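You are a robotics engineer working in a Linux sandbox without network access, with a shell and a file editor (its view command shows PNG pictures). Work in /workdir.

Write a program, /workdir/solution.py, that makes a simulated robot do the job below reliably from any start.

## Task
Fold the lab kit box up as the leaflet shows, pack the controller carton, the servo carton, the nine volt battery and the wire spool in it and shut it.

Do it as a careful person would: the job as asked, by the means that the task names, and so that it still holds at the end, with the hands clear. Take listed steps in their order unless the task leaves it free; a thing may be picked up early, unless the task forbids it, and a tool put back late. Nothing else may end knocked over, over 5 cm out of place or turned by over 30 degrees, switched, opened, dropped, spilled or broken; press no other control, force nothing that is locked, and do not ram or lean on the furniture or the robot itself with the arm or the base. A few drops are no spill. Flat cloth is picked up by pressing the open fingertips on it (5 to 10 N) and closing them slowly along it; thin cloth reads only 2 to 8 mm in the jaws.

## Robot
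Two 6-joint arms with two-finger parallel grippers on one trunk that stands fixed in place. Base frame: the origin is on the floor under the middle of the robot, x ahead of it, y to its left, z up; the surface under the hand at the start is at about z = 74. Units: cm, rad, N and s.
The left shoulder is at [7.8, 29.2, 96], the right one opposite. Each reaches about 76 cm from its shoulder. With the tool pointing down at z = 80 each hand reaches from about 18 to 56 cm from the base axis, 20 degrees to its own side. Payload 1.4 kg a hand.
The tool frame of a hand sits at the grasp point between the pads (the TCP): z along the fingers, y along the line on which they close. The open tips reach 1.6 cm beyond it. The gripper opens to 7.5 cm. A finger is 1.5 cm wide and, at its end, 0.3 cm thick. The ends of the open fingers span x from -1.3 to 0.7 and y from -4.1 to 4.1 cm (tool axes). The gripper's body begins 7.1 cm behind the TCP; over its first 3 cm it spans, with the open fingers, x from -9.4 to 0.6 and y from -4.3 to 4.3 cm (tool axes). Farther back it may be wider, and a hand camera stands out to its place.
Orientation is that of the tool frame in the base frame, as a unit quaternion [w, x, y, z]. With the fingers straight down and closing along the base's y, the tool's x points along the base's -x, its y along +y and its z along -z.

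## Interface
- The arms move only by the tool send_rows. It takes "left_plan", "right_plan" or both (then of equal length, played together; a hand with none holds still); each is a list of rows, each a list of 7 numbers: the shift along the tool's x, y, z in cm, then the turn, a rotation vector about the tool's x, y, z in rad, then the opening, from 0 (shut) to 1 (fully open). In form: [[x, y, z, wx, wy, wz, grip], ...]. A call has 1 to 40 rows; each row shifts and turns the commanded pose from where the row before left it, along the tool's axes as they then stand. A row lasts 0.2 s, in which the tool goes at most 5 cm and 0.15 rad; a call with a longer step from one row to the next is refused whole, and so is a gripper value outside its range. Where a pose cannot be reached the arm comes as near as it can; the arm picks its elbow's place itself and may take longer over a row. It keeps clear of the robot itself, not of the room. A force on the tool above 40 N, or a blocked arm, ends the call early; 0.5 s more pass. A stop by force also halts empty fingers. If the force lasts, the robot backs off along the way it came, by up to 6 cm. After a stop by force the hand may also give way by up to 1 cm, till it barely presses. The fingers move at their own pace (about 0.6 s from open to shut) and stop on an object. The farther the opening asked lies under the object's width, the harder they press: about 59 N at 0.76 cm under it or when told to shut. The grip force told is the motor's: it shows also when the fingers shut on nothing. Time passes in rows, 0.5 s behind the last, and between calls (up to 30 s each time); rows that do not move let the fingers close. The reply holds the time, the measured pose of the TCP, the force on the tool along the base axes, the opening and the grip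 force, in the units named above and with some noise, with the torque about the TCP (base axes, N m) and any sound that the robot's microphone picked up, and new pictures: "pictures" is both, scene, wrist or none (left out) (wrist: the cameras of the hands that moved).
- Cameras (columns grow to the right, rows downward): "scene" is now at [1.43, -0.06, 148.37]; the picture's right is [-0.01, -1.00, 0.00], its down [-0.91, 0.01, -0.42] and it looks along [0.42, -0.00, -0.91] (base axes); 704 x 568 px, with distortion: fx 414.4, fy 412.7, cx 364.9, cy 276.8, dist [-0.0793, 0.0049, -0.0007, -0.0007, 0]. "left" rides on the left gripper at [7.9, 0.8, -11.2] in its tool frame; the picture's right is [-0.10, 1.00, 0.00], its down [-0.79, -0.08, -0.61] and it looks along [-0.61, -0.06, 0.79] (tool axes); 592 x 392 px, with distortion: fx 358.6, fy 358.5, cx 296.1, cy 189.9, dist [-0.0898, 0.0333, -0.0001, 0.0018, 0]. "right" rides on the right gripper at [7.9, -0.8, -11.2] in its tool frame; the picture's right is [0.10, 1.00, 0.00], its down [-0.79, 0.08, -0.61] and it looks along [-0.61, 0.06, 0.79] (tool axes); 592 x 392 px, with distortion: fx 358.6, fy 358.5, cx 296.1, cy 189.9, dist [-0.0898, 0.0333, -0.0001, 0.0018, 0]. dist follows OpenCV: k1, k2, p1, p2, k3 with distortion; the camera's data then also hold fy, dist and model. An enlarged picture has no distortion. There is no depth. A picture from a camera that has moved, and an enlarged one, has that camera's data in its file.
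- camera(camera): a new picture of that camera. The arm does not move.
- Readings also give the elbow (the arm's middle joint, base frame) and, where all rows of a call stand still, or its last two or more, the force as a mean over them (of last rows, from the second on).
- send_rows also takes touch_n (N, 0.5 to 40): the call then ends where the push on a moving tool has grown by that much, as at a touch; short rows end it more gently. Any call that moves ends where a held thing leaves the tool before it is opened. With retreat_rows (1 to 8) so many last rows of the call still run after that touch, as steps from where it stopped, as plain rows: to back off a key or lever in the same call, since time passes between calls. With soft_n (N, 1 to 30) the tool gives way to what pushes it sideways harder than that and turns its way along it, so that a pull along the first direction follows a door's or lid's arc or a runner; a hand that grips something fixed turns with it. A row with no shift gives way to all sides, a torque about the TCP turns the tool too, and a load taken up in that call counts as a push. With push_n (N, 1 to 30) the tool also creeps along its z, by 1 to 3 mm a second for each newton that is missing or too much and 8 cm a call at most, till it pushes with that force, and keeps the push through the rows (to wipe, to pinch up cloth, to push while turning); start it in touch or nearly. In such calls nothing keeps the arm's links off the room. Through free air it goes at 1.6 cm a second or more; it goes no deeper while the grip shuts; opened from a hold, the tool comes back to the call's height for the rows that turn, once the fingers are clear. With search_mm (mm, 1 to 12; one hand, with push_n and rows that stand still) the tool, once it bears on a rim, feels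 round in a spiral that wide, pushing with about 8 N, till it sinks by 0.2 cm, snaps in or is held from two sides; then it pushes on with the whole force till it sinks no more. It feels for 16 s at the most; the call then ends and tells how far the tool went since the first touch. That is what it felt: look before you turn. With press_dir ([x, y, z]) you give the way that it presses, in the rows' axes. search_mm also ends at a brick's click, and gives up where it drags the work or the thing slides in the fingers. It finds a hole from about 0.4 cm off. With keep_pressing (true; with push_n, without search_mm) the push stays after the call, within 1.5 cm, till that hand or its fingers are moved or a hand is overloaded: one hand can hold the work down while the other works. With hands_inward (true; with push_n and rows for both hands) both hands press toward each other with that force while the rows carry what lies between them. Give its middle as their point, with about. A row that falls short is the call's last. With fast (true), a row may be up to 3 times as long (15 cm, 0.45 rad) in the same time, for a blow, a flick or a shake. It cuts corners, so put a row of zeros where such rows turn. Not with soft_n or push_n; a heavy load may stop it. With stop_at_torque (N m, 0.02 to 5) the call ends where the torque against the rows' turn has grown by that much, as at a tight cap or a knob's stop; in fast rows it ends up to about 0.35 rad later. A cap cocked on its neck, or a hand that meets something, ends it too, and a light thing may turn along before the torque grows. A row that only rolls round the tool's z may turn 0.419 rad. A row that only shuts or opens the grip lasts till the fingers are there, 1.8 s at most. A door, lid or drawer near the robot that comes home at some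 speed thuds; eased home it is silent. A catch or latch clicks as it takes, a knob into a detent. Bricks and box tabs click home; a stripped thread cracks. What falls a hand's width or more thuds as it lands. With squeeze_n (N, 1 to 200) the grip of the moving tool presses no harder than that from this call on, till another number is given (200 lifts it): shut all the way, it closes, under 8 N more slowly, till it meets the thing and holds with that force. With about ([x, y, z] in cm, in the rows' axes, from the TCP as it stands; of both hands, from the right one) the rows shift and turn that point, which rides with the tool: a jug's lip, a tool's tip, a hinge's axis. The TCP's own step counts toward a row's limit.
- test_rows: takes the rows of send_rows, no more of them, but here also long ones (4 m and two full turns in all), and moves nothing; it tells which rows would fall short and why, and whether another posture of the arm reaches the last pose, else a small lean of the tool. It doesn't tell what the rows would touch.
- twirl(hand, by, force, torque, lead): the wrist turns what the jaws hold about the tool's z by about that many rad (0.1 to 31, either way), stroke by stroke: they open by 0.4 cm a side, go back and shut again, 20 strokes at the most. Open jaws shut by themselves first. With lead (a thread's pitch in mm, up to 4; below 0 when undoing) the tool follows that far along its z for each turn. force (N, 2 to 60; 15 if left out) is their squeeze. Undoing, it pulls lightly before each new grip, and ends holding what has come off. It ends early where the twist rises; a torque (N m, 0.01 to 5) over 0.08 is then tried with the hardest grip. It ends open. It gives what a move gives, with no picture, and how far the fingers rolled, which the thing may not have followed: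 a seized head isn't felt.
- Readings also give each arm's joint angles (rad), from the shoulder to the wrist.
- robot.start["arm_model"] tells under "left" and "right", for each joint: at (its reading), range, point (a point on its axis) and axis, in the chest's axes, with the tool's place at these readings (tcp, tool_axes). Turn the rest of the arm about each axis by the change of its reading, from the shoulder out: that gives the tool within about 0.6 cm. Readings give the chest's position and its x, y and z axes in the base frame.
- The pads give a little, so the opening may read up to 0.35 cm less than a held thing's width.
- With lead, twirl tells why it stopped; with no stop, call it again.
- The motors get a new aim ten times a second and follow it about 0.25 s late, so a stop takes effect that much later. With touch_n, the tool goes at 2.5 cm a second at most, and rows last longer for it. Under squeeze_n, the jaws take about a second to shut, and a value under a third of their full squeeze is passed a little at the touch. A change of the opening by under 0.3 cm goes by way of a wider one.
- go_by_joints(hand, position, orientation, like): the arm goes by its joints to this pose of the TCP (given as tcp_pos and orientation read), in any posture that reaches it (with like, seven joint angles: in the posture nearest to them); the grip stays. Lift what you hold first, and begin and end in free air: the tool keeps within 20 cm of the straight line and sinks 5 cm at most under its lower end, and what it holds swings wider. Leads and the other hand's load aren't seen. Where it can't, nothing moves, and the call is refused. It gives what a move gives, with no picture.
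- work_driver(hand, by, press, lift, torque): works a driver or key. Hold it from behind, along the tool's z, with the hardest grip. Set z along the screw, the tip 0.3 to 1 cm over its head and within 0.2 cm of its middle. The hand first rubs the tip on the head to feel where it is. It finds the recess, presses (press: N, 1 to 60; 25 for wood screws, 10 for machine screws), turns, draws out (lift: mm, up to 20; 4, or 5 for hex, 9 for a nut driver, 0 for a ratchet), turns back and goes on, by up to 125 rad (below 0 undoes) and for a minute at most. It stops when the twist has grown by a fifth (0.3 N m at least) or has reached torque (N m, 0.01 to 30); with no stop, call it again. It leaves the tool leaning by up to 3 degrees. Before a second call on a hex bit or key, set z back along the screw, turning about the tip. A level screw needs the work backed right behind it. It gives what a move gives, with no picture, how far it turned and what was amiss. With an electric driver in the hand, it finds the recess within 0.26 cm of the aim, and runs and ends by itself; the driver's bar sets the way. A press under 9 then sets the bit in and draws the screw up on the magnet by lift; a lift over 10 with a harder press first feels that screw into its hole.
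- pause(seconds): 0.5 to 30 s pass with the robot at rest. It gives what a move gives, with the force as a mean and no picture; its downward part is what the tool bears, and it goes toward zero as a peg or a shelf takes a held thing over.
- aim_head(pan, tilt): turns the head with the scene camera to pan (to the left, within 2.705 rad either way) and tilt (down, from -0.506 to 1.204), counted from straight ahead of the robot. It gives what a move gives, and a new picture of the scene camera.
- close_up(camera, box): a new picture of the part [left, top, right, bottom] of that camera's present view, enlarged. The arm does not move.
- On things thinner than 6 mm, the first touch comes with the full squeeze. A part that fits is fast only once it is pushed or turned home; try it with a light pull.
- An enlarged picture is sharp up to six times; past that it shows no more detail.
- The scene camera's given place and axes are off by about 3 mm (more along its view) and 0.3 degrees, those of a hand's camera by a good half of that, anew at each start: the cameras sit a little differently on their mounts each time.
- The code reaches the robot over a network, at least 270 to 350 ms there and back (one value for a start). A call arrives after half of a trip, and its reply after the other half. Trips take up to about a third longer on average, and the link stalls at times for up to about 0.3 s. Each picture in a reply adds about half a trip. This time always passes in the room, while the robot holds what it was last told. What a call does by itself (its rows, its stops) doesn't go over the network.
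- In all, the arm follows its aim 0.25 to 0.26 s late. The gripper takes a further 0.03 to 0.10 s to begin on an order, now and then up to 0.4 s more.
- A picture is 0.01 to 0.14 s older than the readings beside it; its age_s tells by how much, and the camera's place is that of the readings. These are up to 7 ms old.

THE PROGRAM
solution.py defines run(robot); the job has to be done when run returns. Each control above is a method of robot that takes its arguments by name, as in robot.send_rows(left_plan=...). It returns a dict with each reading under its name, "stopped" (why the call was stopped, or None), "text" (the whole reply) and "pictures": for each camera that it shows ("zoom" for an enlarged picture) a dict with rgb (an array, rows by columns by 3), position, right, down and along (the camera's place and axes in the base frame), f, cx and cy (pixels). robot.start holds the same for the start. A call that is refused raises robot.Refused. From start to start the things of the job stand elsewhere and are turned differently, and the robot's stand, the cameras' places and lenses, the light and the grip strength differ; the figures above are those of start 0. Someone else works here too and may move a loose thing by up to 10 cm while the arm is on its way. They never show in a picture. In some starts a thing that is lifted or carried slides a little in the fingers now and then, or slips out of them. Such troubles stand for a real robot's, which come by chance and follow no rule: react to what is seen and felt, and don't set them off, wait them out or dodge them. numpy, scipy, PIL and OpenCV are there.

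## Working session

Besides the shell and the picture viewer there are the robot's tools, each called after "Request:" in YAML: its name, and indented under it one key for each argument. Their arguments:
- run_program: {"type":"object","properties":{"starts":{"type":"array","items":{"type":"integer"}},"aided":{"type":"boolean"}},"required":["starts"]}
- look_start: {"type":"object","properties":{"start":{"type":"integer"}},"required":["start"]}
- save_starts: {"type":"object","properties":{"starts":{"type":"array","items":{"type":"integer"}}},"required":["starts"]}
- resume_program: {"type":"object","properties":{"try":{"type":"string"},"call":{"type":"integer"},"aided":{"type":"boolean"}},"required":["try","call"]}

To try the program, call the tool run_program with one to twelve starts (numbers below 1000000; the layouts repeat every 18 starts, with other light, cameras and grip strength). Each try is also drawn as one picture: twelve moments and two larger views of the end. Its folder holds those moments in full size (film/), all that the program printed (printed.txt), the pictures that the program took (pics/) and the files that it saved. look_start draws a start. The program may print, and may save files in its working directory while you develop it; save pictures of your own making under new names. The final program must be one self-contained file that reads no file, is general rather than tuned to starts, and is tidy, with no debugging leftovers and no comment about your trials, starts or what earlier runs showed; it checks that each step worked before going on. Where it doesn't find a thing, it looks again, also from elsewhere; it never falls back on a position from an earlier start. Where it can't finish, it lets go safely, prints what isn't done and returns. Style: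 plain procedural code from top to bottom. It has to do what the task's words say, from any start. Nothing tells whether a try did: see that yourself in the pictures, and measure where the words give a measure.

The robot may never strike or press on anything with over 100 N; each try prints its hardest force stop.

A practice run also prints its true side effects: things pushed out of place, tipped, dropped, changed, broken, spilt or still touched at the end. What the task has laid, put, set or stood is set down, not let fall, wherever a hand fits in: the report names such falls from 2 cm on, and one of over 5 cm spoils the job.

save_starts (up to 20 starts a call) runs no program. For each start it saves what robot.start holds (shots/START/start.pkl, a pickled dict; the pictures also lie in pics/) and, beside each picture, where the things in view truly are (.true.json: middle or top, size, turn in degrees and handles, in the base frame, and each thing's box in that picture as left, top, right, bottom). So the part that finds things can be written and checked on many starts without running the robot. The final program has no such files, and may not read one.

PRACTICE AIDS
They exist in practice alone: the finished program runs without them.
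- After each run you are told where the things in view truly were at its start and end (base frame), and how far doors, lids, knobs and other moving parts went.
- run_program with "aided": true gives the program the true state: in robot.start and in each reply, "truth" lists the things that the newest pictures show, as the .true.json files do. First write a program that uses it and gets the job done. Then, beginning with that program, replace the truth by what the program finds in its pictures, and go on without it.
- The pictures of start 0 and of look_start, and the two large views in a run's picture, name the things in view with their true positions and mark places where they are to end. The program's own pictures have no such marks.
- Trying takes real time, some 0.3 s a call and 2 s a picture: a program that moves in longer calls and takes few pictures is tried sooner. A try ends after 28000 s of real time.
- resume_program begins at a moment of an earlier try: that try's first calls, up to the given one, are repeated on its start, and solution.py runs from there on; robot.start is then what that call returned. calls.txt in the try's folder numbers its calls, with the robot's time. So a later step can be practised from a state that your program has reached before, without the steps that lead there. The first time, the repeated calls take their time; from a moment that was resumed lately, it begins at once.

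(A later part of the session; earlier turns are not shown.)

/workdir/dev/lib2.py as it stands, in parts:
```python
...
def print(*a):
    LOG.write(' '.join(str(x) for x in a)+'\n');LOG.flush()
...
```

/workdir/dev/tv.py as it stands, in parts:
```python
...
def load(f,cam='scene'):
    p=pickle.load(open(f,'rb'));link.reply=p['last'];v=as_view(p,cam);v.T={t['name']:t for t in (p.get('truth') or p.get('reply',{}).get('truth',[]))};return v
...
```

```bash
cd /workdir; cat dev/p4.py dev/p5.py
```

```text
# ---------------------------------------------------------------- finding the things

# hue: the range of log red / green and of log blue / green; berth: its place on the box's floor
THINGS = {
    "controller carton": SimpleNamespace(size=(7.5, 5.2, 2.0), hue=(-9, -0.45, -0.3, 0.22), berth=(4.2, -2.4)),
    "servo carton": SimpleNamespace(size=(5.6, 3.8, 2.0), hue=(-9, -0.15, 0.28, 9), berth=(-3.6, -3.1)),
    "nine volt battery": SimpleNamespace(size=(4.8, 2.6, 1.7), hue=(0, 0.33, -9, -0.6), berth=(3.9, 3.8)),
    "wire spool": SimpleNamespace(size=(4.8, 4.8, 2.0), hue=(0.42, 9, -9, -0.35), berth=(-3.4, 2.6)),
}


def hue_map(logs, name):
    red, blue = logs[..., 0] - logs[..., 1], logs[..., 2] - logs[..., 1]
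    a, b, c, d = THINGS[name].hue
    return (a < red) & (red < b) & (c < blue) & (blue < d) & (logs[..., 1] > -1.7)


def spot(view, name, near=(40, 0), within=70):
    """Roughly where on the table the thing's colour shows, or None."""
    patches = ~grown(~grown(hue_map(colours(view), name), 3), 4)
    _, _, stats, centres = cv2.connectedComponentsWithStats(patches.astype(np.uint8))
    found = []
    for area, centre in zip(stats[1:, cv2.CC_STAT_AREA], centres[1:]):
        p = on_level(view, centre, TABLE + 1.6)
        size = area * (np.linalg.norm(p - view.pose[:3, 3]) / view.K[0, 0]) ** 2
        if 0.8 < size < 70 and np.linalg.norm(p[:2] - near) < within:
            found.append((size, *p[:2]))
    return np.array(max(found)[1:]) if found else None


def thing_parts(name, x, y, yaw):
    """The thing's solid and, on a carton, its white strip."""
    length, width, height = THINGS[name].size
    T = rigid(turn(UP, yaw), (x, y, TABLE))
    if length == width:
        return moved(T, slab([heading(a)[:2] * width / 2 for a in range(0, 360, 20)], height)), []
    solid = moved(T, slab(product((-length / 2, length / 2), (-width / 2, width / 2)), height))
    strip = moved(T, list(product((-length / 2, length / 2), (-0.5 * width, -0.18 * width), [height])))
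    return solid, [strip] * ("carton" in name)


def cropped(view, points):
    pixels = project(view, points)
    limit = np.array(view.rgb.shape[1::-1])
    left, top = np.clip(pixels.min(axis=0), 0, limit - 20).astype(int)
    right, bottom = np.clip(pixels.max(axis=0), 20, limit).astype(int)
    return varied(view, rgb=view.rgb[top:bottom, left:right], K=view.K - [[0, 0, left], [0, 0, top], [0, 0, 0]])


def fit_thing(view, name, near):
    """The thing's x, y and yaw, by matching its outline round a rough place; None if it fits ill."""
    view = cropped(view, slab(product(near[0] + (-7, 7), near[1] + (-7, 7)), 0) + TABLE * UP)
    logs = colours(view)
    cm = view.K[0, 0] / np.linalg.norm(np.r_[near, TABLE] - view.pose[:3, 3])
    own = hue_map(logs, name)
    dark = (logs.max(axis=2) < -0.45) & ~np.any([hue_map(logs, other) for other in THINGS], axis=0)
    bulky = grown(~grown(~dark, int(2 * cm)), int(2.2 * cm))
    seen = own if "carton" in name else own | dark & ~bulky
    seen = ~grown(~grown(seen, int(0.3 * cm)), int(0.3 * cm))
    evidence = np.where(own, 1.5, np.where(bulky, 0, 2.0 * seen - 1)).astype(np.float32)
    pose = np.r_[near, 0]
    for turns, reach in ((range(0, 360, 12), 2.5), (range(-12, 13, 4), 0.8), (range(-3, 4), 0.4)):
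        pad = int(reach * cm)
        padded = np.pad(evidence, pad)
        tries = []
        for yaw in pose[2] + turns:
            solid, strip = thing_parts(name, *pose[:2], yaw)
            shape = outline_image(view, [solid]) - outline_image(view, strip)
            _, score, _, place = cv2.minMaxLoc(cv2.matchTemplate(padded, shape / max(shape.sum(), 1), cv2.TM_CCORR))
            tries.append((score, *place, yaw))
        score, *place, yaw = max(tries)
        pixel = project(view, np.r_[pose[:2], TABLE + 1]) + place - pad
        pose = np.r_[on_level(view, pixel, TABLE + 1)[:2], wrap(yaw)]
    return pose if score > 0.55 else None


def search_views():
    """Pictures that between them show the whole table, the cheapest first."""
    link.scene = shoot("scene")
    yield link.scene
    for y in (30, -30, 0):
        yield close_up([(18, y - 20, TABLE), (60, y + 20, TABLE), (18, y + 20, TABLE), (60, y - 20, TABLE)], 10)
    for hand, y in product(SIDE, (36, 14)):
        w = waypoint((33, y * SIDE[hand], TABLE + 26), upright(-90 * SIDE[hand]), grip=1, step=4.5, swing=True)
        move({hand: [w]}, hold=1)
        view = shoot(hand)
        rest(hand)
        yield view


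def locate(name):
    """Find the thing anew; tells whether its outline was made out too."""
    rest()
    near = next((p for p in (spot(view, name) for view in search_views()) if p is not None), None)
    if near is None:
        raise Setback(f"the {name} was not found")
    view = close_up([np.r_[near, TABLE]], 55)
    nearer = spot(view, name, near, 5)
    pose = fit_thing(view, name, near if nearer is None else nearer)
    things[name] = np.r_[near, 0] if pose is None else pose
    return pose is not None


# ---------------------------------------------------------------- room to work in

def filled(corners, count=6):
    """Points spread over a convex part."""
    return np.linspace(corners[:, None], corners[None], count).reshape(-1, 3)


def obstacles(leaving_out=None):
    """Points on what stands on the table: the box's raised panels and the things."""
    points = np.concatenate([filled(part[1::2]) for part in box_parts(box)])
    points = [points[points[:, 2] > TABLE + 1.5], [(0, 0, 0)]]
    points += [filled(thing_parts(name, *pose)[0][1::2], 4) for name, pose in things.items() if name != leaving_out]
    return np.unique(np.concatenate(points).round(), axis=0)


def room_gap(b, points):
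    """Clearance of an arm's balls from these points, and from the back left where the leaflet stands."""
    x, y, _, r = b.T
    leaflet = np.hypot(np.maximum(53 - x, 0), np.maximum(27 - y, 0)) - r
    return min(leaflet.min(), (np.linalg.norm(b[:, None, :3] - points, axis=2) - r[:, None]).min())


def path_ease(hand, path, points):
    """The least ease along the waypoints, with their clearance counted in, and all their balls."""
    least, swept = 1, []
    for w in path:
        score, b = ease(hand, w)
        least = min(least, score if b is None else min(score, room_gap(b[0, 1:], points) / 0.7))
        if least < 0:
            return least, None
        swept.append(b)
    return least, np.concatenate(swept, axis=1)


def miss(hand):
    """By how much the hand is read to be off its last waypoint."""
    w = arms[hand].last
    return moved(true_frame(hand, read_joints(hand)), w.at) - w.p


# ---------------------------------------------------------------- carrying things

def backed(w, by, aside=0, **changes):
    return varied(w, p=w.p + w.R @ (aside, 0, -by), force=np.zeros(3), **changes)


def best_grip(name, square=False, hands=SIDE):
    """The hand and waypoint to grip a thing with; if `square`, upright and across its width."""
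    x, y, yaw = things[name]
    length, width, _ = THINGS[name].size
    turns = range(0, 360, 30) if length == width else (0, 180) if square or length > 6 else (0, 90, 180, 270)
    slants = [(0, 0)] if square else product((0, 12, -12, 24, -24, 36, -36, 48, -48), (0, 10, -10, 20, -20))
    points = obstacles(name)
    best = (-9, None, None)
    for (pitch, roll), by, hand in product(slants, turns, hands):
        merit = SIDE[hand] * y / 200 - abs(pitch) / 60 - abs(roll) / 20
        if merit + 1 > best[0]:
            R = upright(yaw + by) @ turn(V, pitch) @ turn(U, roll)
            w = waypoint((x, y, TABLE + 0.3 + 3.9 * abs(R[2, 1]) + 0.6 * abs(R[2, 0])), R, grip=1, step=1.5)
            fingers = np.c_[w.p + np.array(list(product((0, -1.5), (-4.2, 4.2), [-1]))) @ R.T, [0.8] * 4]
            score = min(path_ease(hand, [w, backed(w, 7, 2)], points)[0], room_gap(fingers, points) / 0.7)
            if score > 0.1 and merit + score > best[0]:
                best = (merit + score, hand, w)
    return best[1:]


def seen_by_hand(hand, name):
    view = shoot(hand)
    near = spot(view, name, things[name][:2], 14)
    return None if near is None else fit_thing(view, name, near)


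def pick(name, square=False):
    """Grip the thing after a last look from close by; gives the hand and its waypoint."""
    for attempt in range(6):
        hand, grip = best_grip(name, square)
        if hand is None:
            raise Setback(f"there is no way to grip the {name}")
        rest(OTHER[hand])
        hovers = [backed(grip, by, aside, step=4.5, swing=True) for by, aside in ((9, 4), (7, 2), (13, 1))]
        hovers = [w for w in hovers if ease(hand, w)[0] > 0.1]
        move({hand: [hovers[attempt % len(hovers)]]}, hold=1)
        before = things[name]
        pose = seen_by_hand(hand, name)
        if pose is not None:
            things[name] = pose
        elif attempt % 2 == 0 or not locate(name):
            continue
        closer = best_grip(name, square, [hand])[1]
        if np.linalg.norm(things[name][:2] - before[:2]) < 1.5 and closer is not None:
            break
    else:
        raise Setback(f"the {name} was not made out")
    move({hand: [backed(closer, 7, 1, step=4, swing=True), backed(closer, 3, step=2.5), closer]})
    if miss(hand)[2] < 0.9:
        move({hand: [varied(closer, grip=0)]}, hold=4, squeeze_n=30)
        if min(abs(finger_gap(hand) + 0.1 - size) for size in THINGS[name].size[:2]) < 0.4:
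            link.held = hand, name
            return hand, varied(closer, grip=0)
    move({hand: [closer] * 4 + [backed(closer, 7)]}, squeeze_n=200)
    raise Setback(f"the {name} was not gripped")


def carry(hand, path, place, opening):
    """Take the held thing along the path, set it down at the place and draw back."""
    move({hand: path + [raised(place, 2, step=1.5), varied(place, step=0.6)]})
    link.held = None
    move({hand: [varied(place, grip=opening)] * 4 + [raised(place, 9, grip=opening)]}, squeeze_n=200)


def gap_to(points, others):
    return np.linalg.norm(np.asarray(points)[:, None, :2] - np.asarray(others)[:, :2], axis=2).min()


def out_of_the_way(name):
    x, y, _ = things[name]
    blank = np.concatenate([filled(part[::2]) for part in box_parts(box)])
    return (y > 33.5 or y < -38.5) and gap_to([(x, y)], blank) > 8 and best_grip(name, True)[0] is not None


def parking_place(hand, name, grip):
    """A waypoint that sets the gripped thing down on bare table, well clear of the work."""
    logs = colours(link.scene)
    blank = np.concatenate([filled(part[::2]) for part in box_parts(box)])
    others = [pose for other, pose in things.items() if other != name] or [(0, 0)]
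    points = obstacles(name)
    best = (-9, None)
    for x, y in product(range(28, 45, 3), (37, 40, 43, 46) if hand == "left" else (-41, -43, -45)):
        patch = from_above(link.scene, logs, (x, y), 4.5, 0.5, TABLE)
        unevenness = np.ptp(patch[..., 1]) + abs(patch[..., 1].mean()) / 2
        if gap_to([(x, y)], [things[name]]) < 7:
            unevenness = 0.4
        merit = min(gap_to([(x, y)], others) - 11, gap_to([(x, y)], blank) - 10, 0) / 2
        merit -= 3 * max(unevenness - 0.45, 0) + abs(abs(y) - 41) / 30 + min(abs(x - 31), abs(x - 42)) / 20
        for by in range(-180, 180, 30):
            if merit + 1 - abs(by) / 400 > best[0]:
                w = varied(grip, p=np.r_[x, y, grip.p[2]], R=turn(UP, by) @ grip.R)
                score = path_ease(hand, [w, raised(w, 9)], points)[0]
                if score > 0.1 and merit + score - abs(by) / 400 > best[0]:
                    best = (merit + score - abs(by) / 400, w)
    return best[1]


def set_aside(name):
    hand, grip = pick(name)
    place = parking_place(hand, name, grip) or grip
    lifted = raised(grip, 3.5, step=1.5)
    if ease(hand, lifted)[0] < 0.1:
        lifted = backed(grip, 4, step=1.5)
    carry(hand, [lifted, raised(place, 3.5, step=3, swing=True)], place, 1)
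    locate(name)


def clear_table():
    """Set the things aside, since the box has to be turned where they lie."""
    for name in THINGS:
        locate(name)
    for _ in range(8):
        in_the_way = [name for name in THINGS if not out_of_the_way(name)]
        if not in_the_way:
            return
        set_aside(max(in_the_way, key=lambda name: abs(things[name][1]) * (best_grip(name)[0] is not None)))
    raise Setback("the table was not cleared")


# ---------------------------------------------------------------- handling the box

def pressing(spot, force, **changes):
    return varied(spot, force=spot.force * (1, 1, 0) - force * UP, grip=0, **changes)


def hold_down(hand, spot, force):
    move({hand: [raised(spot, 9, grip=0, step=4.5, swing=True)]})
    check_box_unmoved()
    move({hand: [raised(spot, 1.2), varied(spot, force=-3 * UP, step=0.35), pressing(spot, force)]})


def let_up(hand):
    w = arms[hand].last
    move({hand: [raised(w, 0, step=2.5), raised(w, 9, step=2.5)]})
    rest(hand)


def way_to(goal):
    """Poses of the box in small steps from where it lies to the goal (x, y, yaw)."""
    start = np.array([box["x"], box["y"], wrap(box["yaw"] + 120) - 120])
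    steps = int(max(np.linalg.norm((goal - start)[:2]) / 2.5, abs(goal[2] - start[2]) / 10)) + 1
    return [dict(box, **dict(zip(POSE, pose))) for pose in np.linspace(start, goal, steps + 1)]


def riding(w, model):
    """The waypoint carried along with the box to another pose."""
    T = box_frame(model) @ np.linalg.inv(box_frame(box))
    return varied(w, p=moved(T, w.p), R=T[:3, :3] @ w.R)


def slide(hand, pinch, way):
    move({hand: [raised(riding(pinch, model), 0.1, grip=0, step=1.2) for model in way]}, hold=2)
    box.update(way[-1])


def drag_to(goal, slack=2.0):
    """Slide the box to the goal by its side walls, taking a new hold where the arm's reach ends."""
    for _ in range(5):
        if max(np.hypot(box["x"] - goal[0], box["y"] - goal[1]), abs(wrap(box["yaw"] - goal[2])) / 3) < slack:
            return
        way = way_to(goal)
        holds = []
        for hand, side, along, azimuth, pitch in product(SIDE, SIDE, (0, -3, 3), (90, -90), (0, 15, -15, 30, -30)):
            if box[side + " side"] > 70:
                pinch = on_box((-9.65 * SIDE[side], along, 2.6), turn(U, pitch) @ upright(azimuth), step=1.2)
                scores = []
                for model in way:
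                    scores.append(min(ease(hand, riding(pinch, model))[0], 1))
                    if scores[-1] < 0.3 or ease(hand, raised(riding(pinch, model), 6))[0] < 0.1:
                        scores.pop()
                        break
                holds.append((len(scores), min(scores, default=0) - abs(pitch) / 100 - abs(along) / 20, hand, pinch))
        count, _, hand, pinch = max(holds, key=lambda hold: hold[:2])
        if count < 2:
            raise Setback("there is no way to take hold of the box")
        move({hand: [raised(pinch, 7, grip=0.45, step=4.5, swing=True)]})
        check_box_unmoved()
        move({hand: [pinch, varied(pinch, grip=0)]}, hold=4)
        gripped = finger_gap(hand) > 0.1
        if gripped:
            slide(hand, pinch, way[:count])
        w = raised(arms[hand].last, 0, grip=0.45, step=2.5)
        move({hand: [w] * 4 + [raised(w, 6)]})
        rest(hand)
        look()
    raise Setback("the box was not brought to its place")


def flat_panel(crease, way, R):
    """A flat panel's crease, the way it extends, and the axes of the hand that is to lift it."""
    return SimpleNamespace(crease=np.array(crease, float), way=np.array(way, float), R=R)


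def beside(panel, out, z, tilt, inward=0, upward=0, step=0.5, grip=0, swing=False):
    """The finger that pushes is so far out from the crease, leans outward by tilt and pushes so hard."""
    face = 3.75 * grip if grip else -0.25
    at = (0.6 * np.sign(np.round(-panel.R[2, 0], 2)), face * np.sign(panel.R[:, 1] @ panel.way), 1.6)
    return on_box(panel.crease + out * panel.way + z * UP, lean(panel.way, tilt) @ panel.R, at,
                  upward * UP - inward * panel.way, grip=grip, step=step, swing=swing)


def under(panel, angle, radius, tilt, inward=0, around=0, step=0.4, grip=0):
    """As beside, on the underside of the panel raised by the angle, pushing along and across it."""
    c, s, _ = heading(angle)
    return beside(panel, radius * c + s * CARD / 2, radius * s + (1 - c) * CARD / 2, tilt,
                  inward * c + around * s, around * c - inward * s, step, grip)


# ---------------------------------------------------------------- the side walls

def side_strokes(panel):
    """Pry the edge off the table by friction, get a finger under it, fold it right over, and leave."""
    L = 5.32
    return SimpleNamespace(
        come=[beside(panel, L + 1.2, 8, 5, step=4, swing=True), beside(panel, L + 1.2, 1.2, 5, step=2)],
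        pry=[beside(panel, L + 1.2, 0, 5, 0, -2, 0.35), beside(panel, L, 0, 5, 6, -3, 0.4),
             under(panel, 0, L, 5, 13, -2), under(panel, 3, L, 5, 13, 1.5, 0.3), under(panel, 15, L, 5, 13, 4.5, 0.3),
             under(panel, 26, L, 5, 13, 5, 0.3), under(panel, 40, L, 5, 12, 5, 0.3)],
        back=[under(panel, 28, L + 0.3, 5, step=1), beside(panel, L + 1.5, 1.2, 15, step=1)],
        lift=[beside(panel, L + 1.2, 0, 25, 0, -1.5), beside(panel, L - 0.3, 0, 25, 6, -1),
              under(panel, 6, L - 0.6, 25, 8, 2.5), under(panel, 18, L - 0.9, 25, 8, 4),
              beside(panel, 0.52 * L, 0.47 * L, 25, 6), under(panel, 80, 4.2, 25, 0, 3.5, 0.6)],
        over=[under(panel, angle, 4.2, tilt, inward, around, 0.7) for angle, tilt, inward, around in (
            (100, 25, 0, 3.5), (120, 20, 0, 3.5), (137, 10, 0, 4), (142, 10, 1.5, 9), (146, 10, 2.5, 14), (149, 10, 3.3, 19))],
        leave=[under(panel, angle, 4.2, tilt, step=1.2) for angle, tilt in ((135, 10), (100, 20), (70, 20))]
        + [beside(panel, 2.5, 9, 10, step=2)])


def plan_side(side):
    """The merit of the best way to raise a side, its hand, its panel and where the other hand holds."""
    way = -SIDE[side] * U
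    points = obstacles()
    strokes = []
    for hand, azimuth, tilt, along in product(SIDE, (90, -90), (0, 12, -12, 22, -22), (0, -3, 3, -5, 5)):
        panel = flat_panel(9.65 * way + along * V, way, lean(V, tilt) @ upright(azimuth))
        s = side_strokes(panel)
        score, swept = path_ease(hand, [s.over[-1], s.lift[0], s.pry[0], s.pry[-2], s.lift[3], s.lift[-1], s.come[0]], points)
        if score > 0:
            strokes.append((score, abs(tilt) / 60 + abs(along) / 25, hand, panel, swept))
    best = (-9, None, None, None)
    for score, cost, hand, panel, swept in sorted(strokes, key=lambda stroke: stroke[1] - stroke[0])[:8]:
        shoulder = moved(np.linalg.inv(box_frame(box)), (6, -30 * SIDE[hand], 0))
        homeward = np.degrees(np.arctan2(shoulder[1], shoulder[0]))
        for out, toward, tilt, camera in product((-3.5, -6, 0), (0, -40, 40), (22, 12, 35), (0, -75, 75)):
            if score - cost <= best[0]:
                break
            R = lean(heading(homeward + toward), tilt) @ upright(homeward + camera)
            spot = on_box(out * way + panel.crease[1] * V + CARD * UP, R, force=5 * way - 22 * UP, grip=0)
            held, b = path_ease(OTHER[hand], [spot, raised(spot, 0)], points)
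            if held - cost > best[0] and b is not None:
                merit = min(score, held, arm_gap(b[0], swept[0]) / 2, (arm_gap(b[1], swept[1]) - 5) / 2) - cost
                if merit > best[0]:
                    best = (merit, hand, panel, spot)
    return best


def raise_side(side, hand, panel, spot):
    other, wall, ears = OTHER[hand], side + " side", (side + " front ear", side + " back ear")
    strokes = side_strokes(panel)
    hold_down(other, raised(spot, 0), 20)
    move({hand: strokes.come})
    if box[wall] < 12:
        move({hand: strokes.pry[:2]})
        move({hand: strokes.pry[2:], other: [spot]}, hold=3)
        move({hand: strokes.back})
    move({hand: strokes.lift})
    move({hand: strokes.over, other: [varied(spot, force=-12 * UP)]}, hold=35)
    move({hand: strokes.leave})
    rest(hand)
    let_up(other)
    box.update({wall: 93, ears[0]: -42, ears[1]: -42})
    look(wall, *ears)
    if box[wall] < 70:
        raise Setback(f"the {wall} did not stay up")


def raise_sides():
    while flat := [side for side in SIDE if box[side + " side"] < 70]:
        plan, side = max(((plan_side(side), side) for side in flat), key=lambda choice: choice[0][0])
        if len(flat) == 1 and plan[0] < 0.75:
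            drag_to(FOR_SIDES)
            plan = plan_side(side)
        if plan[1] is None:
            raise Setback("no side wall is within reach")
        raise_side(side, *plan[1:])
```

```bash
cd /workdir; cat dev/p6.py; cat dev/tv.py; python3 -c "import scipy; print(scipy.__version__)"
```

```text
# ---------------------------------------------------------------- the ears

def swing_ear(hand, side, end, flip, start, stop, wait):
    """Pinch an ear from above and take it round its crease from one angle to another."""
    s, e = -SIDE[side], 1 if end == "back" else -1

    def on_ear(angle, grip, above=0, step=1, swing=False):
        M = turn(V, s) @ turn(UP, s * e * angle)
        return on_box((9.65 * s, 7.31 * e, above) + M @ (0, 4 * e, 4), M @ upright(90 * e * flip),
                      grip=grip, step=step, swing=swing)

    move({hand: [on_ear(start, 0.5, 4, 4, True), on_ear(start, 0.5, step=1.5)]
          + [on_ear(start, grip) for grip in (0.25, 0.25, 0)]}, hold=3)
    pinched = finger_gap(hand) > 0.1
    release = min(88, stop - 20) if pinched else start
    if pinched:
        move({hand: [on_ear(angle, 0) for angle in np.linspace(start, stop, int((stop - start) / 14) + 2)[1:]]}, hold=wait)
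        pinched = finger_gap(hand) > 0.1
        move({hand: [on_ear(angle, 0) for angle in np.linspace(stop, release, 6)[1:]]})
        box[f"{side} {end} ear"] = 85 if stop > 100 else 20
    move({hand: [on_ear(release, 0.35)] * 3 + [on_ear(release, 0.35, 4, 2)]})
    if not pinched:
        raise Setback(f"the {side} {end} ear was not held")


def fold_ears(end):
    """Fold in both ears of one end, while the other hand holds the far end down."""
    names = [f"{side} {end} ear" for side in SIDE]
    drag_to(FOR_FRONT)
    hand, e, far = ("right", 1, 158) if end == "back" else ("left", -1, 142)
    hold_down(OTHER[hand], on_box((0, -10.7 * e, CARD), lean((0.3, -e, 0), 22) @ upright(-20 * e)), 19)
    for side, name in zip(SIDE, names):
        if box[name] < 70:
            if side == "right" and box[name] < 5:
                swing_ear(hand, side, end, 1, box[name], 55, 8)
            swing_ear(hand, side, end, SIDE[side], box[name], far, 15)
            look()
    rest(hand)
    let_up(OTHER[hand])
    look(*names)
    if min(box[name] for name in names) < 50:
        raise Setback(f"a {end} ear did not stay in")


# ---------------------------------------------------------------- the front wall

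def over_front(v, z, tilt, force=(0, 0), grip=0, step=0.6):
    """The outer finger's tip in the box's middle plane, with the hand leaning to the front."""
    R = upright(0)
    return on_box((0, v, z), lean(-V, tilt) @ R, (0, 3.75 * grip * np.sign(R[1, 1]), 1.6), (0, *force), grip=grip, step=step)


def rolling(angle, tilt, force, radius=4.4, span=None):
    """One finger is on the inner wall, turned so far over the rim; the other is behind the front wall."""
    c, s, _ = heading(angle)
    v = -7.65 + 0.67 * angle / 180 + radius * s + 0.15 * c
    span = span or (v + 7.9) / heading(tilt)[0]
    return over_front(v, 5.45 + radius * c + 0.15 * s, tilt, force, min(0.85, span / 7.5))


def pry_front(spot):
    panel, L = flat_panel(-7.65 * V, -V, upright(0)), 11.15
    move({"left": [beside(panel, L + 1.1, 7, 5, step=4, grip=0.9, swing=True), beside(panel, L + 1.1, 1, 5, step=2, grip=0.9),
                   beside(panel, L + 1.1, 0, 5, 0, -3, 0.35, 0.9), beside(panel, L, 0, 5, 4.5, -3, 0.4, 0.9),
                   beside(panel, L, 0, 5, 6.5, -3, 0.5, 0.9)]})
    lift = ((2, 5, 6.5, 0.6, 0.3), (10, 5, 6.5, 1.8, 0.35), (22, 7, 6.5, 2.5, 0.4), (35, 10, 6.5, 2.5, 0.4), (48, 14, 5.9, 2.3, 0.4))
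    move({"left": [under(panel, angle, L, *push, 0.9) for angle, *push in lift],
          "right": [varied(spot, force=box_frame(box)[:3, :3] @ (0, -2.6, -22))]}, hold=10)
    move({"left": [under(panel, 33, L, 14, step=1, grip=0.9), under(panel, 30, L + 1.5, 18, step=1, grip=0.9),
                   beside(panel, L + 1.5, 8, 25, step=2, grip=0.9)], "right": [pressing(spot, 12)]})


def roll_front():
    """Raise the front wall, and roll its rim and inner wall over the ears."""
    drag_to(FOR_FRONT)
    spot = on_box((0, 3, CARD), lean((0.3, 1, 0), 28) @ upright(10))
    hold_down("right", spot, 20)
    for _ in range(4):
        if box["front"] > 12:
            break
        pry_front(spot)
        rest("left")
        box["front"] = 20
        look("front")
    else:
        raise Setback("the front wall did not lift")
    panel, L = flat_panel(-7.65 * V, -V, upright(0)), 11.15
    lift = ((12, 1.25, 45, 0, 0, 1.2), (30, 1.55, 45, 0, 2, 0.7), (47, 1.75, 45, 0, 2.5, 0.7),
            (65, 2.3, 35, 0, 2.5, 0.7), (80, 2.85, 35, 0, 2.5, 0.7))
    move({"left": [beside(panel, L + 2.5, 8, 25, step=4, swing=True), beside(panel, L + 2.5, 1.5, 45, step=2)]
          + [under(panel, angle, L - short, *push) for angle, short, *push in lift], "right": [pressing(spot, 12)]})
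    move({"left": [over_front(-9, 7.9, 35, (2, 0), grip) for grip in np.arange(0, 0.81, 0.1)]})
    move({"left": [rolling(0, 35, (2, 0), 3.6, 6), rolling(10, 35, (4, -0.5), 4.1, 6), rolling(45, 35, (4.5, -4), span=6),
                   rolling(70, 30, (2.5, -5), span=6), rolling(90, 25, (1, -5.5))]})
    move({"left": [rolling(100, 20, (1, -5.5)), rolling(110, 15, (1, -5.5)), rolling(120, 10, (1.5, -5.5)), rolling(130, 5, (2, -5))]})
    move({"left": [rolling(140, 0, (2, -5)), rolling(150, 0, (2, -4)), rolling(160, 0, (2, -3))]})
    move({"left": [rolling(170, 0, (2, -2)), rolling(180, 0, (2, -2)), over_front(-6.85, 1.5, 0, (1, -2), 0.11)]}, hold=3)
    move({"left": [over_front(-6.85, 1.5, 0, grip=0.11)] + [over_front(-6, 1.5, 0, grip=0.35)] * 3
          + [over_front(-6, 9, 0, grip=0.35, step=2)]})
    rest("left")
    let_up("right")
    box.update({"front": 90, "rim": 88, "inner": 92})
    look("front", "inner")
    if box["front"] < 75 or box["inner"] < 45:
        raise Setback("the front wall did not stay rolled in")
    box.update({name: 90 for name in PANELS if name.endswith(("side", "front ear", "front"))}, rim=88, inner=92)


def seat_tabs():
    """Press on the rim till both tabs have clicked into their slots."""
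    for u in (0, 5, -5):
        rim = on_box((u, -7.2, 5.6), upright(55), grip=0)
        move({"left": [raised(rim, 4, step=4.5, swing=True), raised(rim, 0.7), pressing(rim, 4, step=0.4), pressing(rim, 15)]}, hold=3)
        move({"left": [rim, raised(rim, 4)]})
        if link.clicks >= 2:
            break
    rest()
    look("front")
    if link.clicks == 0 or box["front"] < 80:
        raise Setback("the tabs did not go home")
    box["front"] = 90


# ---------------------------------------------------------------- the lid's wings and flap

def on_lid(back, lid, p):
    """Where a point of the flat lid is when the back wall and the lid are raised so far."""
    return (0, 7.65, CARD / 2) + turn(U, back) @ ((0, 5.32, 0) + turn(U, lid) @ np.subtract(p, (0, 12.97, 0)))


def front_pinch(down=0, **how):
    return on_box((0, -7.3, 3.5), upright(0), force=(0, 0, -down), **how)


def take_front():
    """Have the left hand hold the box by its front wall."""
    if np.linalg.norm(arms["left"].last.p - front_pinch().p) > 2 or finger_gap("left") < 0.5:
        move({"left": [raised(front_pinch(), 6, grip=0.4, step=4, swing=True)]})
        check_box_unmoved()
        move({"left": [front_pinch(step=1.2), front_pinch(grip=0)]}, hold=4)
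        if not 0.5 < finger_gap("left") < 1.5:
            raise Setback("the front wall was not gripped")
    move({"left": [front_pinch(10)]})


def bring(goal):
    take_front()
    move({"left": [front_pinch()]})
    slide("left", front_pinch(), way_to(goal))
    move({"left": [front_pinch(10)]})
    look("back", "lid")


def clear_of_lid():
    move({"right": [on_box((2, 36, 24), upright(0), step=4, swing=True)]})
    rest("right")


def lift_lid():
    """Bend the back wall up a little, so that the wings and the flap can be pinched off the table."""
    bring(FOR_FRONT)
    panel, L = flat_panel(12.97 * V, V, upright(0)), 18.95

    def on_flap(back, lid, grip, tilt=None, pull=0, lift=0, out=29.2, step=1.2):
        R = lean(V, 90 - back - lid if tilt is None else tilt) @ panel.R
        return on_box(on_lid(back, lid, (0, out, -CARD / 2)), R, (0, 3.75 * grip * np.sign(panel.R[1, 1]), 1.6),
                      turn(U, back + 0.75 * lid) @ (0, pull, lift), grip=grip, step=step)

    move({"right": [beside(panel, L + 1.1, 9, 5, step=4, grip=0.45, swing=True), beside(panel, L + 1.1, 1, 5, step=2, grip=0.45),
                    beside(panel, L + 1.1, 0, 5, 0, -3, 0.35, 0.45), beside(panel, L, 0, 5, 4.5, -3, 0.4, 0.45),
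                    beside(panel, L, 0, 5, 6, -3, 0.5, 0.45)], "left": [varied(front_pinch(14), force=box_frame(box)[:3, :3] @ (0, 2, -14))]})
    lift = ((1, L, 4, 7, 0.3, 0.3), (8, L, 0, 7, 0.6, 0.5), (18, L + 0.1, -7, 7, 1, 0.7), (33, L + 0.3, -18, 7, 1.5, 0.7))
    move({"right": [under(panel, *push, 0.45) for push in lift]}, hold=20)
    lower = ((22, L + 0.2, -10, 4, 0.5, 1.2), (13, L + 0.1, -3, 1, 0, 1.2), (12, L + 2, 0, 0, 0, 1))
    move({"right": [under(panel, *push, 0.45) for push in lower]
          + [beside(panel, L + 5, 6, 15, step=2, grip=0.45), beside(panel, L + 4, 1, 50, step=2, grip=0.45)]})
    move({"right": [beside(panel, L - 0.5, 0.6, 50, step=0.8, grip=0.45), on_flap(4, 5, 0.45, 52, lift=0.3), on_flap(9, 14, 0.45, 54, lift=0.7)]
          + [on_flap(14, 22, grip, lift=1) for grip in (0.45, 0.35, 0.25, 0.15, 0.05, 0)],
          "left": [on_box((0, -7.3, 3.5), turn(U, -5) @ upright(0), force=(0, -2, -14))]}, hold=3)
    if finger_gap("right") < 0.1:
        raise Setback("the lid's flap was not pinched")
    move({"right": [on_flap(back, lid, 0, None, pull, lift) for back, lid, pull, lift in (
        (20, 20, 5, 1.2), (34, 17, 7, 1), (50, 15, 7, 0.9), (66, 14, 6, 0.9))]}, hold=22)
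    move({"right": [on_flap(52, 13, 0, None, 2, 0.4), on_flap(39, 12, 0)] + [on_flap(38, 11, 0.3)] * 3
          + [on_flap(38, 11, 0.3, out=34, step=2)], "left": [front_pinch(10)]})
    clear_of_lid()
    box.update(back=24, lid=8)
    look("back", "lid")
    if box["back"] + box["lid"] < 20:
        raise Setback("the lid did not stay raised")


def fold_wing(side):
    bring(FOR_WING[side])
    s, back, lid = -SIDE[side], box["back"], box["lid"]
    start, pitch = (0, 10) if side == "left" else (32, 0)

    def on_wing(angle, grip, away=0, radius=2.9, step=1, swing=False):
        c, n, _ = heading(angle)
        M = turn(U, back + lid)
        out = M @ (s * c, 0, n)
        return on_box(on_lid(back, lid, (9.19 * s, 22.8 + away, 0)) + radius * out,
                      tool_axes(M @ -V, -out) @ turn(V, pitch), grip=grip, step=step, swing=swing)

    wide, radius = 0.6 + start / 100, 3.2 - start / 50
    move({"right": [on_box((0, 36, 24), upright(0), step=4.5, swing=True), on_wing(start, wide, 5.5, radius, 4, True),
                    on_wing(start, wide, 0, radius, 1.5)] + [on_wing(start, grip) for grip in (0.5, 0.3, 0.2, 0)]}, hold=3)
    move({"right": [on_wing(angle, 0) for angle in np.linspace(start, 157, int((157 - start) / 14) + 2)[1:]]}, hold=25)
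    pinched = finger_gap("right") > 0.1
    move({"right": [on_wing(angle, 0) for angle in np.linspace(157, 92, 6)[1:]] + [on_wing(92, 0.35)] * 3
          + [on_wing(92, 0.35, 5.5, step=2)]})
    clear_of_lid()
    box[side + " wing"] = 88
    look("back", "lid", side + " wing")
    if not pinched or box[side + " wing"] < 60:
        raise Setback(f"the {side} wing did not stay up")


def fold_flap():
    bring(FOR_FLAP)
    back, lid = box["back"], box["lid"]

    def on_flap(back, lid, angle, grip, away=0, step=1.2, swing=False):
        out = turn(U, back + lid + angle) @ V
        return on_box(on_lid(back, lid, (0.5, 27.29, 0)) + (1.5 + away) * out, tool_axes(-out, U) @ turn(V, -28),
                      grip=grip, step=step, swing=swing)

    move({"right": [on_box((3, 36, 24), upright(0), step=4.5, swing=True), on_flap(back, lid, 0, 0.7, 5, 4, True)]
          + [on_flap(back, lid, 0, grip) for grip in (0.7, 0.3, 0.3, 0)]}, hold=3)
    move({"right": [on_flap(*angles, 0) for angles in ((back, lid, 25), (36, 10, 55), (28, 8, 85), (21, 6, 107), (17, 5, 124))]}, hold=25)
    pinched = finger_gap("right") > 0.1
    move({"right": [on_flap(*angles, 0) for angles in ((22, 7, 106), (27, 8, 88), (31, 9, 73))]
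          + [on_flap(31, 9, 73, 0.4)] * 3 + [on_flap(31, 9, 73, 0.4, 5, 2)]})
    clear_of_lid()
    box["flap"] = 72
    look("back", "lid", "flap")
    if not pinched or box["flap"] < 50:
        raise Setback("the flap did not stay up")


def bring_for_shutting():
    bring(FOR_SHUTTING)
    move({"left": [front_pinch()] + [front_pinch(grip=0.4)] * 3 + [raised(front_pinch(), 7)]})
    rest()
    look("back", "lid")


# ---------------------------------------------------------------- packing and shutting

def is_packed(name):
    """Whether the thing lies on the box's floor, clear of where the wings and the flap come down."""
    u, v, _ = moved(np.linalg.inv(box_frame(box)), np.r_[things[name][:2], TABLE])
    return abs(u) < 7.5 and -5.5 < v < 6.5


def pack(name):
    locate(name)
    if is_packed(name):
        return
    if best_grip(name, True)[0] is None:
        set_aside(name)
    look()
    hand, grip = pick(name, True)
    berth = on_box((*THINGS[name].berth, 0.6), upright(0))
    over_lid = [on_box((2, 17, 18), lean((0.6, 1, 0), 18) @ upright(0), step=3, swing=True)] * (hand == "right")
    path = [raised(grip, 18 if over_lid else 8, step=2.5), *over_lid, raised(berth, 8, step=3, swing=True)]
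    carry(hand, path, berth, (THINGS[name].size[1] + 0.9) / 7.5)
    if over_lid:
        move({hand: over_lid})
    locate(name)
    look()
    if not is_packed(name):
        raise Setback(f"the {name} is not in the box")


def shut_lid():
    """Swing the lid over with the right hand, while the left guides the flap in behind the front wall."""
    R = upright(0)
    back, lid = box["back"], box["lid"]

    def behind_lid(back, lid, out, tilt, push=0, off=0, step=1.2, swing=False):
        return on_box(on_lid(back, lid, (1.5, 12.97 + out, -0.3 - off)), lean(V, tilt) @ R,
                      force=turn(U, back + lid) @ (0, 0, push), grip=0, step=step, swing=swing)

    def at_rim(v, z, tilt=55, force=(0, 0), step=2, swing=False):
        return on_box((-1.5, v, z), lean(-V, tilt) @ R, (0, 0.75 * np.sign(R[1, 1]), 1.6), (0, *force),
                      grip=0.2, step=step, swing=swing)

    move({"left": [at_rim(-7.4, 9, step=4, swing=True)]})
    check_box_unmoved()
    move({"left": [at_rim(-7.4, 6.6), at_rim(-7.4, 5.6, 55, (0, -3), 0.35), at_rim(-7.4, 5.6, 55, (0, -10)), at_rim(-7.4, 5.6, 55, (2, -12))]})
    move({"right": [behind_lid(back, lid, 22, 20, step=3, swing=True), behind_lid(back, lid, 18, 58, 0, 2.5, 2.5),
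                    behind_lid(back, lid, 13, 60, 0, 0.9, 1.5)]})
    move({"right": [behind_lid(40, 8, 12.5, 58, 1), behind_lid(60, 10, 12, 58, 1.2), behind_lid(88, 12, 11, 58, 1.4)]})
    move({"right": [behind_lid(90, 24, 10.5, 55, 2.5), behind_lid(90, 40, 10, 53, 3.3), behind_lid(90, 61, 9.5, 52, 3.3, step=0.8)]}, hold=3)
    move({"left": [at_rim(-7.3, 5.8), at_rim(-6.7, 6.1, 40, step=0.4), at_rim(-6.55, 5.5, 25, (1, 0), 0.4),
                   at_rim(-6.55, 4.9, 12, (2, 0), 0.4)]}, hold=3)
    move({"right": [behind_lid(90, 69, 9.5, 50, 4, step=0.4), behind_lid(90, 77, 9.5, 48, 4.5, step=0.4)],
          "left": [at_rim(-6.55, 4.9, 15, (2, 0)), at_rim(-6.5, 5.1, 27, (2, 0))]}, hold=3)
    move({"left": [at_rim(-7.2, 6.3, 35, step=0.5), at_rim(-9.5, 8.5, 40, step=1)]})
    rest("left")
    move({"right": [behind_lid(90, 90, 10, 35, 7, step=0.3)]}, hold=3)
    move({"right": [behind_lid(90, 90, 10, 30, 15)]}, hold=10)
    move({"right": [behind_lid(90, 90, 10, 30), behind_lid(90, 90, 7, 30, 0, 9)]})
    rest()
    link.reply = link.robot.pause(seconds=5)
    box.update(back=89, lid=90, flap=88)
    look("lid", "back")
    if box["back"] + box["lid"] < 170:
        raise Setback("the lid did not stay shut")


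# ---------------------------------------------------------------- the whole job

def recover():
    """Set down what is held, let go of the box, clear the hands and find the box again."""
    for hand in SIDE:
        take_stock(hand)
    if link.held:
        hand, link.held = link.held[0], None
        if finger_gap(hand) > 1.5:
            w = arms[hand].last
            move({hand: [varied(w, p=np.r_[w.p[:2], TABLE + 2], step=1)]}, tries=0, touch_n=8)
    for hand in ("right", "left"):
        w = arms[hand].last
        if np.linalg.norm(w.p - resting(hand).p) > 4:
            opening = min(1, finger_gap(hand) / 7.5 + 0.25)
            move({hand: [varied(w, grip=opening)] * 3 + [backed(w, 5), raised(backed(w, 5), max(0, TABLE + 18 - w.p[2]))]}, squeeze_n=200)
        anchor(hand)
    link.scene = shoot("scene")
    box.update(find_box(link.scene, box) or {})
    look(*link.folds)


def run(robot):
    link.robot, link.reply = robot, robot.start
    box.update({name: 0 for name in PANELS}, x=40, y=0, z=TABLE, yaw=0, pitch=0, roll=0)
    mounts["scene"] = np.zeros(6)
    for hand in SIDE:
        arms[hand] = SimpleNamespace(grip=1)
        set_calibration(hand, np.zeros(17))
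        take_stock(hand)
    for hand in SIDE:
        anchor(hand)

    ears = [name for name in PANELS if name.endswith("ear")]
    lid = ["back", "lid"]
    steps = [("find the blank", calibrate, (), []),
             ("clear the table", clear_table, (), []),
             ("raise the sides", raise_sides, (), ["left side", "right side"] + ears),
             ("fold in the front ears", fold_ears, ["front"], ears),
             ("fold in the back ears", fold_ears, ["back"], ears),
             ("roll in the front wall", roll_front, (), ["front", "inner"]),
             ("seat the tabs", seat_tabs, (), ["front", "inner"]),
             ("lift the lid off the table", lift_lid, (), lid),
             ("fold up the left wing", fold_wing, ["left"], lid + ["left wing"]),
             ("fold up the right wing", fold_wing, ["right"], lid + ["right wing"]),
             ("fold up the flap", fold_flap, (), lid + ["flap"]),
             ("place the box for packing", bring_for_shutting, (), lid),
             *[("pack the " + name, pack, [name], lid) for name in THINGS],
             ("shut the lid", shut_lid, (), lid)]
    for number, (_, step, arguments, link.folds) in enumerate(steps):
        for attempt in range(5):
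            try:
                if attempt:
                    recover()
                if attempt < 4:
                    step(*arguments)
                    break
            except (Setback, robot.Refused) as trouble:
                print(trouble)
        else:
            print("Not done:", ", ".join(what for what, *_ in steps[number:]))
            return
    print("The box is folded, packed and shut.")
import pickle,glob,time,sys
exec(open('/workdir/dev/p1.py').read());exec(open('/workdir/dev/p2.py').read());exec(open('/workdir/dev/p3.py').read());exec(open('/workdir/dev/p4.py').read())
np.set_printoptions(precision=2,suppress=True,linewidth=200)
def reset():
    for h in SIDE: arms[h]=SimpleNamespace(offset=np.zeros(6),footing=np.eye(4),drift=np.zeros(6),grip=1)
    for c in ('left','right','scene'): mounts[c]=np.zeros(6)
def load(f,cam='scene'):
    p=pickle.load(open(f,'rb'));link.reply=p['last'];v=as_view(p,cam);v.T={t['name']:t for t in (p.get('truth') or p.get('reply',{}).get('truth',[]))};return v
def overlay(v,m):
    card,known=card_map(v);im=v.rgb.copy();im[known<.5]//=3;im[...,2]=np.maximum(im[...,2],(card*160).astype(np.uint8))
    o=outline_image(v,box_parts(m))>.5;im[grown(o,1)&~o]=(0,255,0);return im
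def sheet(ims,cols,w=440):
    ims=[cv2.resize(i,(w,int(w*.8)),interpolation=cv2.INTER_AREA) for i in ims];ims+=[ims[0]*0]*(-len(ims)%cols)
    cv2.imwrite('/tmp/a.png',np.vstack([np.hstack(ims[i:i+cols]) for i in range(0,len(ims),cols)])[...,::-1])
RUNS=sorted(glob.glob('/workdir/runs/062_*'),key=lambda s:int(s.split('start')[1]))
1.16.1
```

```bash
cd /workdir; ls runs | tail -15; ls runs/062_start0* | head -20; python3 - <<'E'
import pickle,glob,json
f=sorted(glob.glob('/workdir/runs/062_start0*/*.pkl'))
print(f[:3])
p=pickle.load(open(f[0],'rb'))
print(p.keys())
t=p.get('truth') or p.get('reply',{}).get('truth',[])
for x in t: print(json.dumps(x)[:330])
E
ls runs/061*; grep -n "truth" dev/st4.py dev/lib2.py | head -20
```

```text
059_start17
060_start17
061_start17
062_start0
062_start10
062_start11
062_start12
062_start15
062_start16
062_start2
062_start3
062_start4
062_start5
062_start8
062_start9
c01_scene.pkl
c02_blank.pkl
c03_zcon.pkl
c04_zser.pkl
c05_znin.pkl
c06_zwir.pkl
c07_left.pkl
c08_left.pkl
c09_left.pkl
c10_left.pkl
c11_left.pkl
c12_left.pkl
c13_left.pkl
c14_right.pkl
c15_right.pkl
c16_right.pkl
c17_right.pkl
c18_right.pkl
c19_right.pkl
c20_right.pkl
['/workdir/runs/062_start0/c01_scene.pkl', '/workdir/runs/062_start0/c02_blank.pkl', '/workdir/runs/062_start0/c03_zcon.pkl']
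dict_keys(['position', 'right', 'down', 'along', 'f', 'cx', 'cy', 'fy', 'dist', 'model', 'age_s', 'rgb', 'truth', 'last'])
{"name": "lab kit box", "centre": [34.6, 5.3, 74.1], "size": [19.3, 15.3, 0.3], "yaw": -63.0, "tilt": 0, "foot_top_z": [74.0, 74.3]}
{"name": "controller carton", "centre": [47.5, 33.2, 75.0], "size": [7.5, 5.2, 2.0], "yaw": 7.0, "tilt": 0, "foot_top_z": [74.0, 76.0]}
{"name": "lab kit box inside", "top": [34.8, 5.4, 74.3], "size": [16.6, 11.6], "yaw": -63.0}
{"name": "servo carton", "centre": [26.7, 33.4, 75.0], "size": [5.6, 3.8, 2.0], "yaw": 98.0, "tilt": 0, "foot_top_z": [74.0, 76.0]}
{"name": "nine volt battery", "centre": [23.8, -18.6, 74.8], "size": [4.8, 2.6, 1.7], "yaw": 8.0, "tilt": 0, "foot_top_z": [74.0, 75.7]}
{"name": "wire spool", "centre": [42.8, -32.7, 75.0], "size": [4.8, 4.8, 2.0], "yaw": 70.0, "tilt": 0, "foot_top_z": [74.0, 76.0]}
{"name": "lab kit box left back ear", "centre": [38.1, 20.9, 74.1], "handles": [[40.6, 21.0, 74.1]], "moves": "turns", "axis": [0.46, -0.89, 0.0], "pivot": [35.5, 19.6, 74.1], "now": 0.0, "shut_open": [90.0, 0.0]}
{"name": "lab kit box left side", "centre": [29.0, 16.2, 74.1], "moves": "turns", "axis": [0.89, 0.46, 0.0], "pivot": [30.2, 13.8, 74.1], "now": 0.0, "shut_open": [90.0, 0.0]}
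{"name": "lab kit box left lid wing", "centre": [47.7, 24.6, 74.1], "handles": [[48.0, 26.7, 74.1]], "moves": "turns", "axis": [0.89, 0.46, 0.0], "pivot": [48.3, 22.7, 74.1], "now": 0.0, "shut_open": [90.0, 0.0]}
{"name": "lab kit box left front ear", "centre": [19.9, 11.5, 74.1], "handles": [[18.4, 9.5, 74.1]], "moves": "turns", "axis": [-0.46, 0.89, 0.0], "pivot": [22.5, 12.9, 74.1], "now": -0.0, "shut_open": [90.0, 0.0]}
{"name": "lab kit box right front ear", "centre": [31.2, -10.4, 74.1], "handles": [[29.0, -11.0, 74.1]], "moves": "turns", "axis": [-0.46, 0.89, 0.0], "pivot": [33.8, -9.1, 74.1], "now": -0.0, "shut_open": [90.0, 0.0]}
{"name": "lab kit box back wall", "centre": [43.8, 10.0, 74.1], "moves": "turns", "axis": [0.46, -0.89, 0.0], "pivot": [41.4, 8.8, 74.1], "now": -0.0, "shut_open": [90.0, 0.0]}
calls.txt
film
film.png
log.txt
mark_ears2.pkl
mark_lid.pkl
mark_pre.pkl
mark_shut.pkl
mark_wings.pkl
p01_up.pkl
p01_up.png
p02_free.pkl
p02_free.png
p03_wings.pkl
p03_wings.png
p04_flap.pkl
p04_flap.png
p05_packed.pkl
p05_packed.png
p06_61.pkl
p06_61.png
p07_horn.pkl
p07_horn.png
p08_77.pkl
p08_77.png
p09_out.pkl
p09_out.png
p10_90.pkl
p10_90.png
p11_rel.pkl
p11_rel.png
p12_shut.pkl
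p12_shut.png
pics
printed.txt
solution.py
dev/lib2.py:45:    truth(robot.start);S['box']=S['tbox'];return robot
dev/lib2.py:46:def truth(r,tag=None):
dev/lib2.py:47:    T={''.join(w[0] for w in t['name'].replace('lab kit box ','').split()):t for t in r.get('truth',[])}
dev/lib2.py:56:    truth(S['r']);return [90 if DRY else S['ang'].get(n,0) for n in names]
dev/lib2.py:71:    save(pic,'p%02d_%s'%(S['n'],tag),r);truth(r,'  [%d %s] t=%.0f'%(S['n'],tag,S['r']['time_s']))
dev/lib2.py:151:        truth(r,tag+s+' |')
dev/lib2.py:152:    else: truth(r)
```

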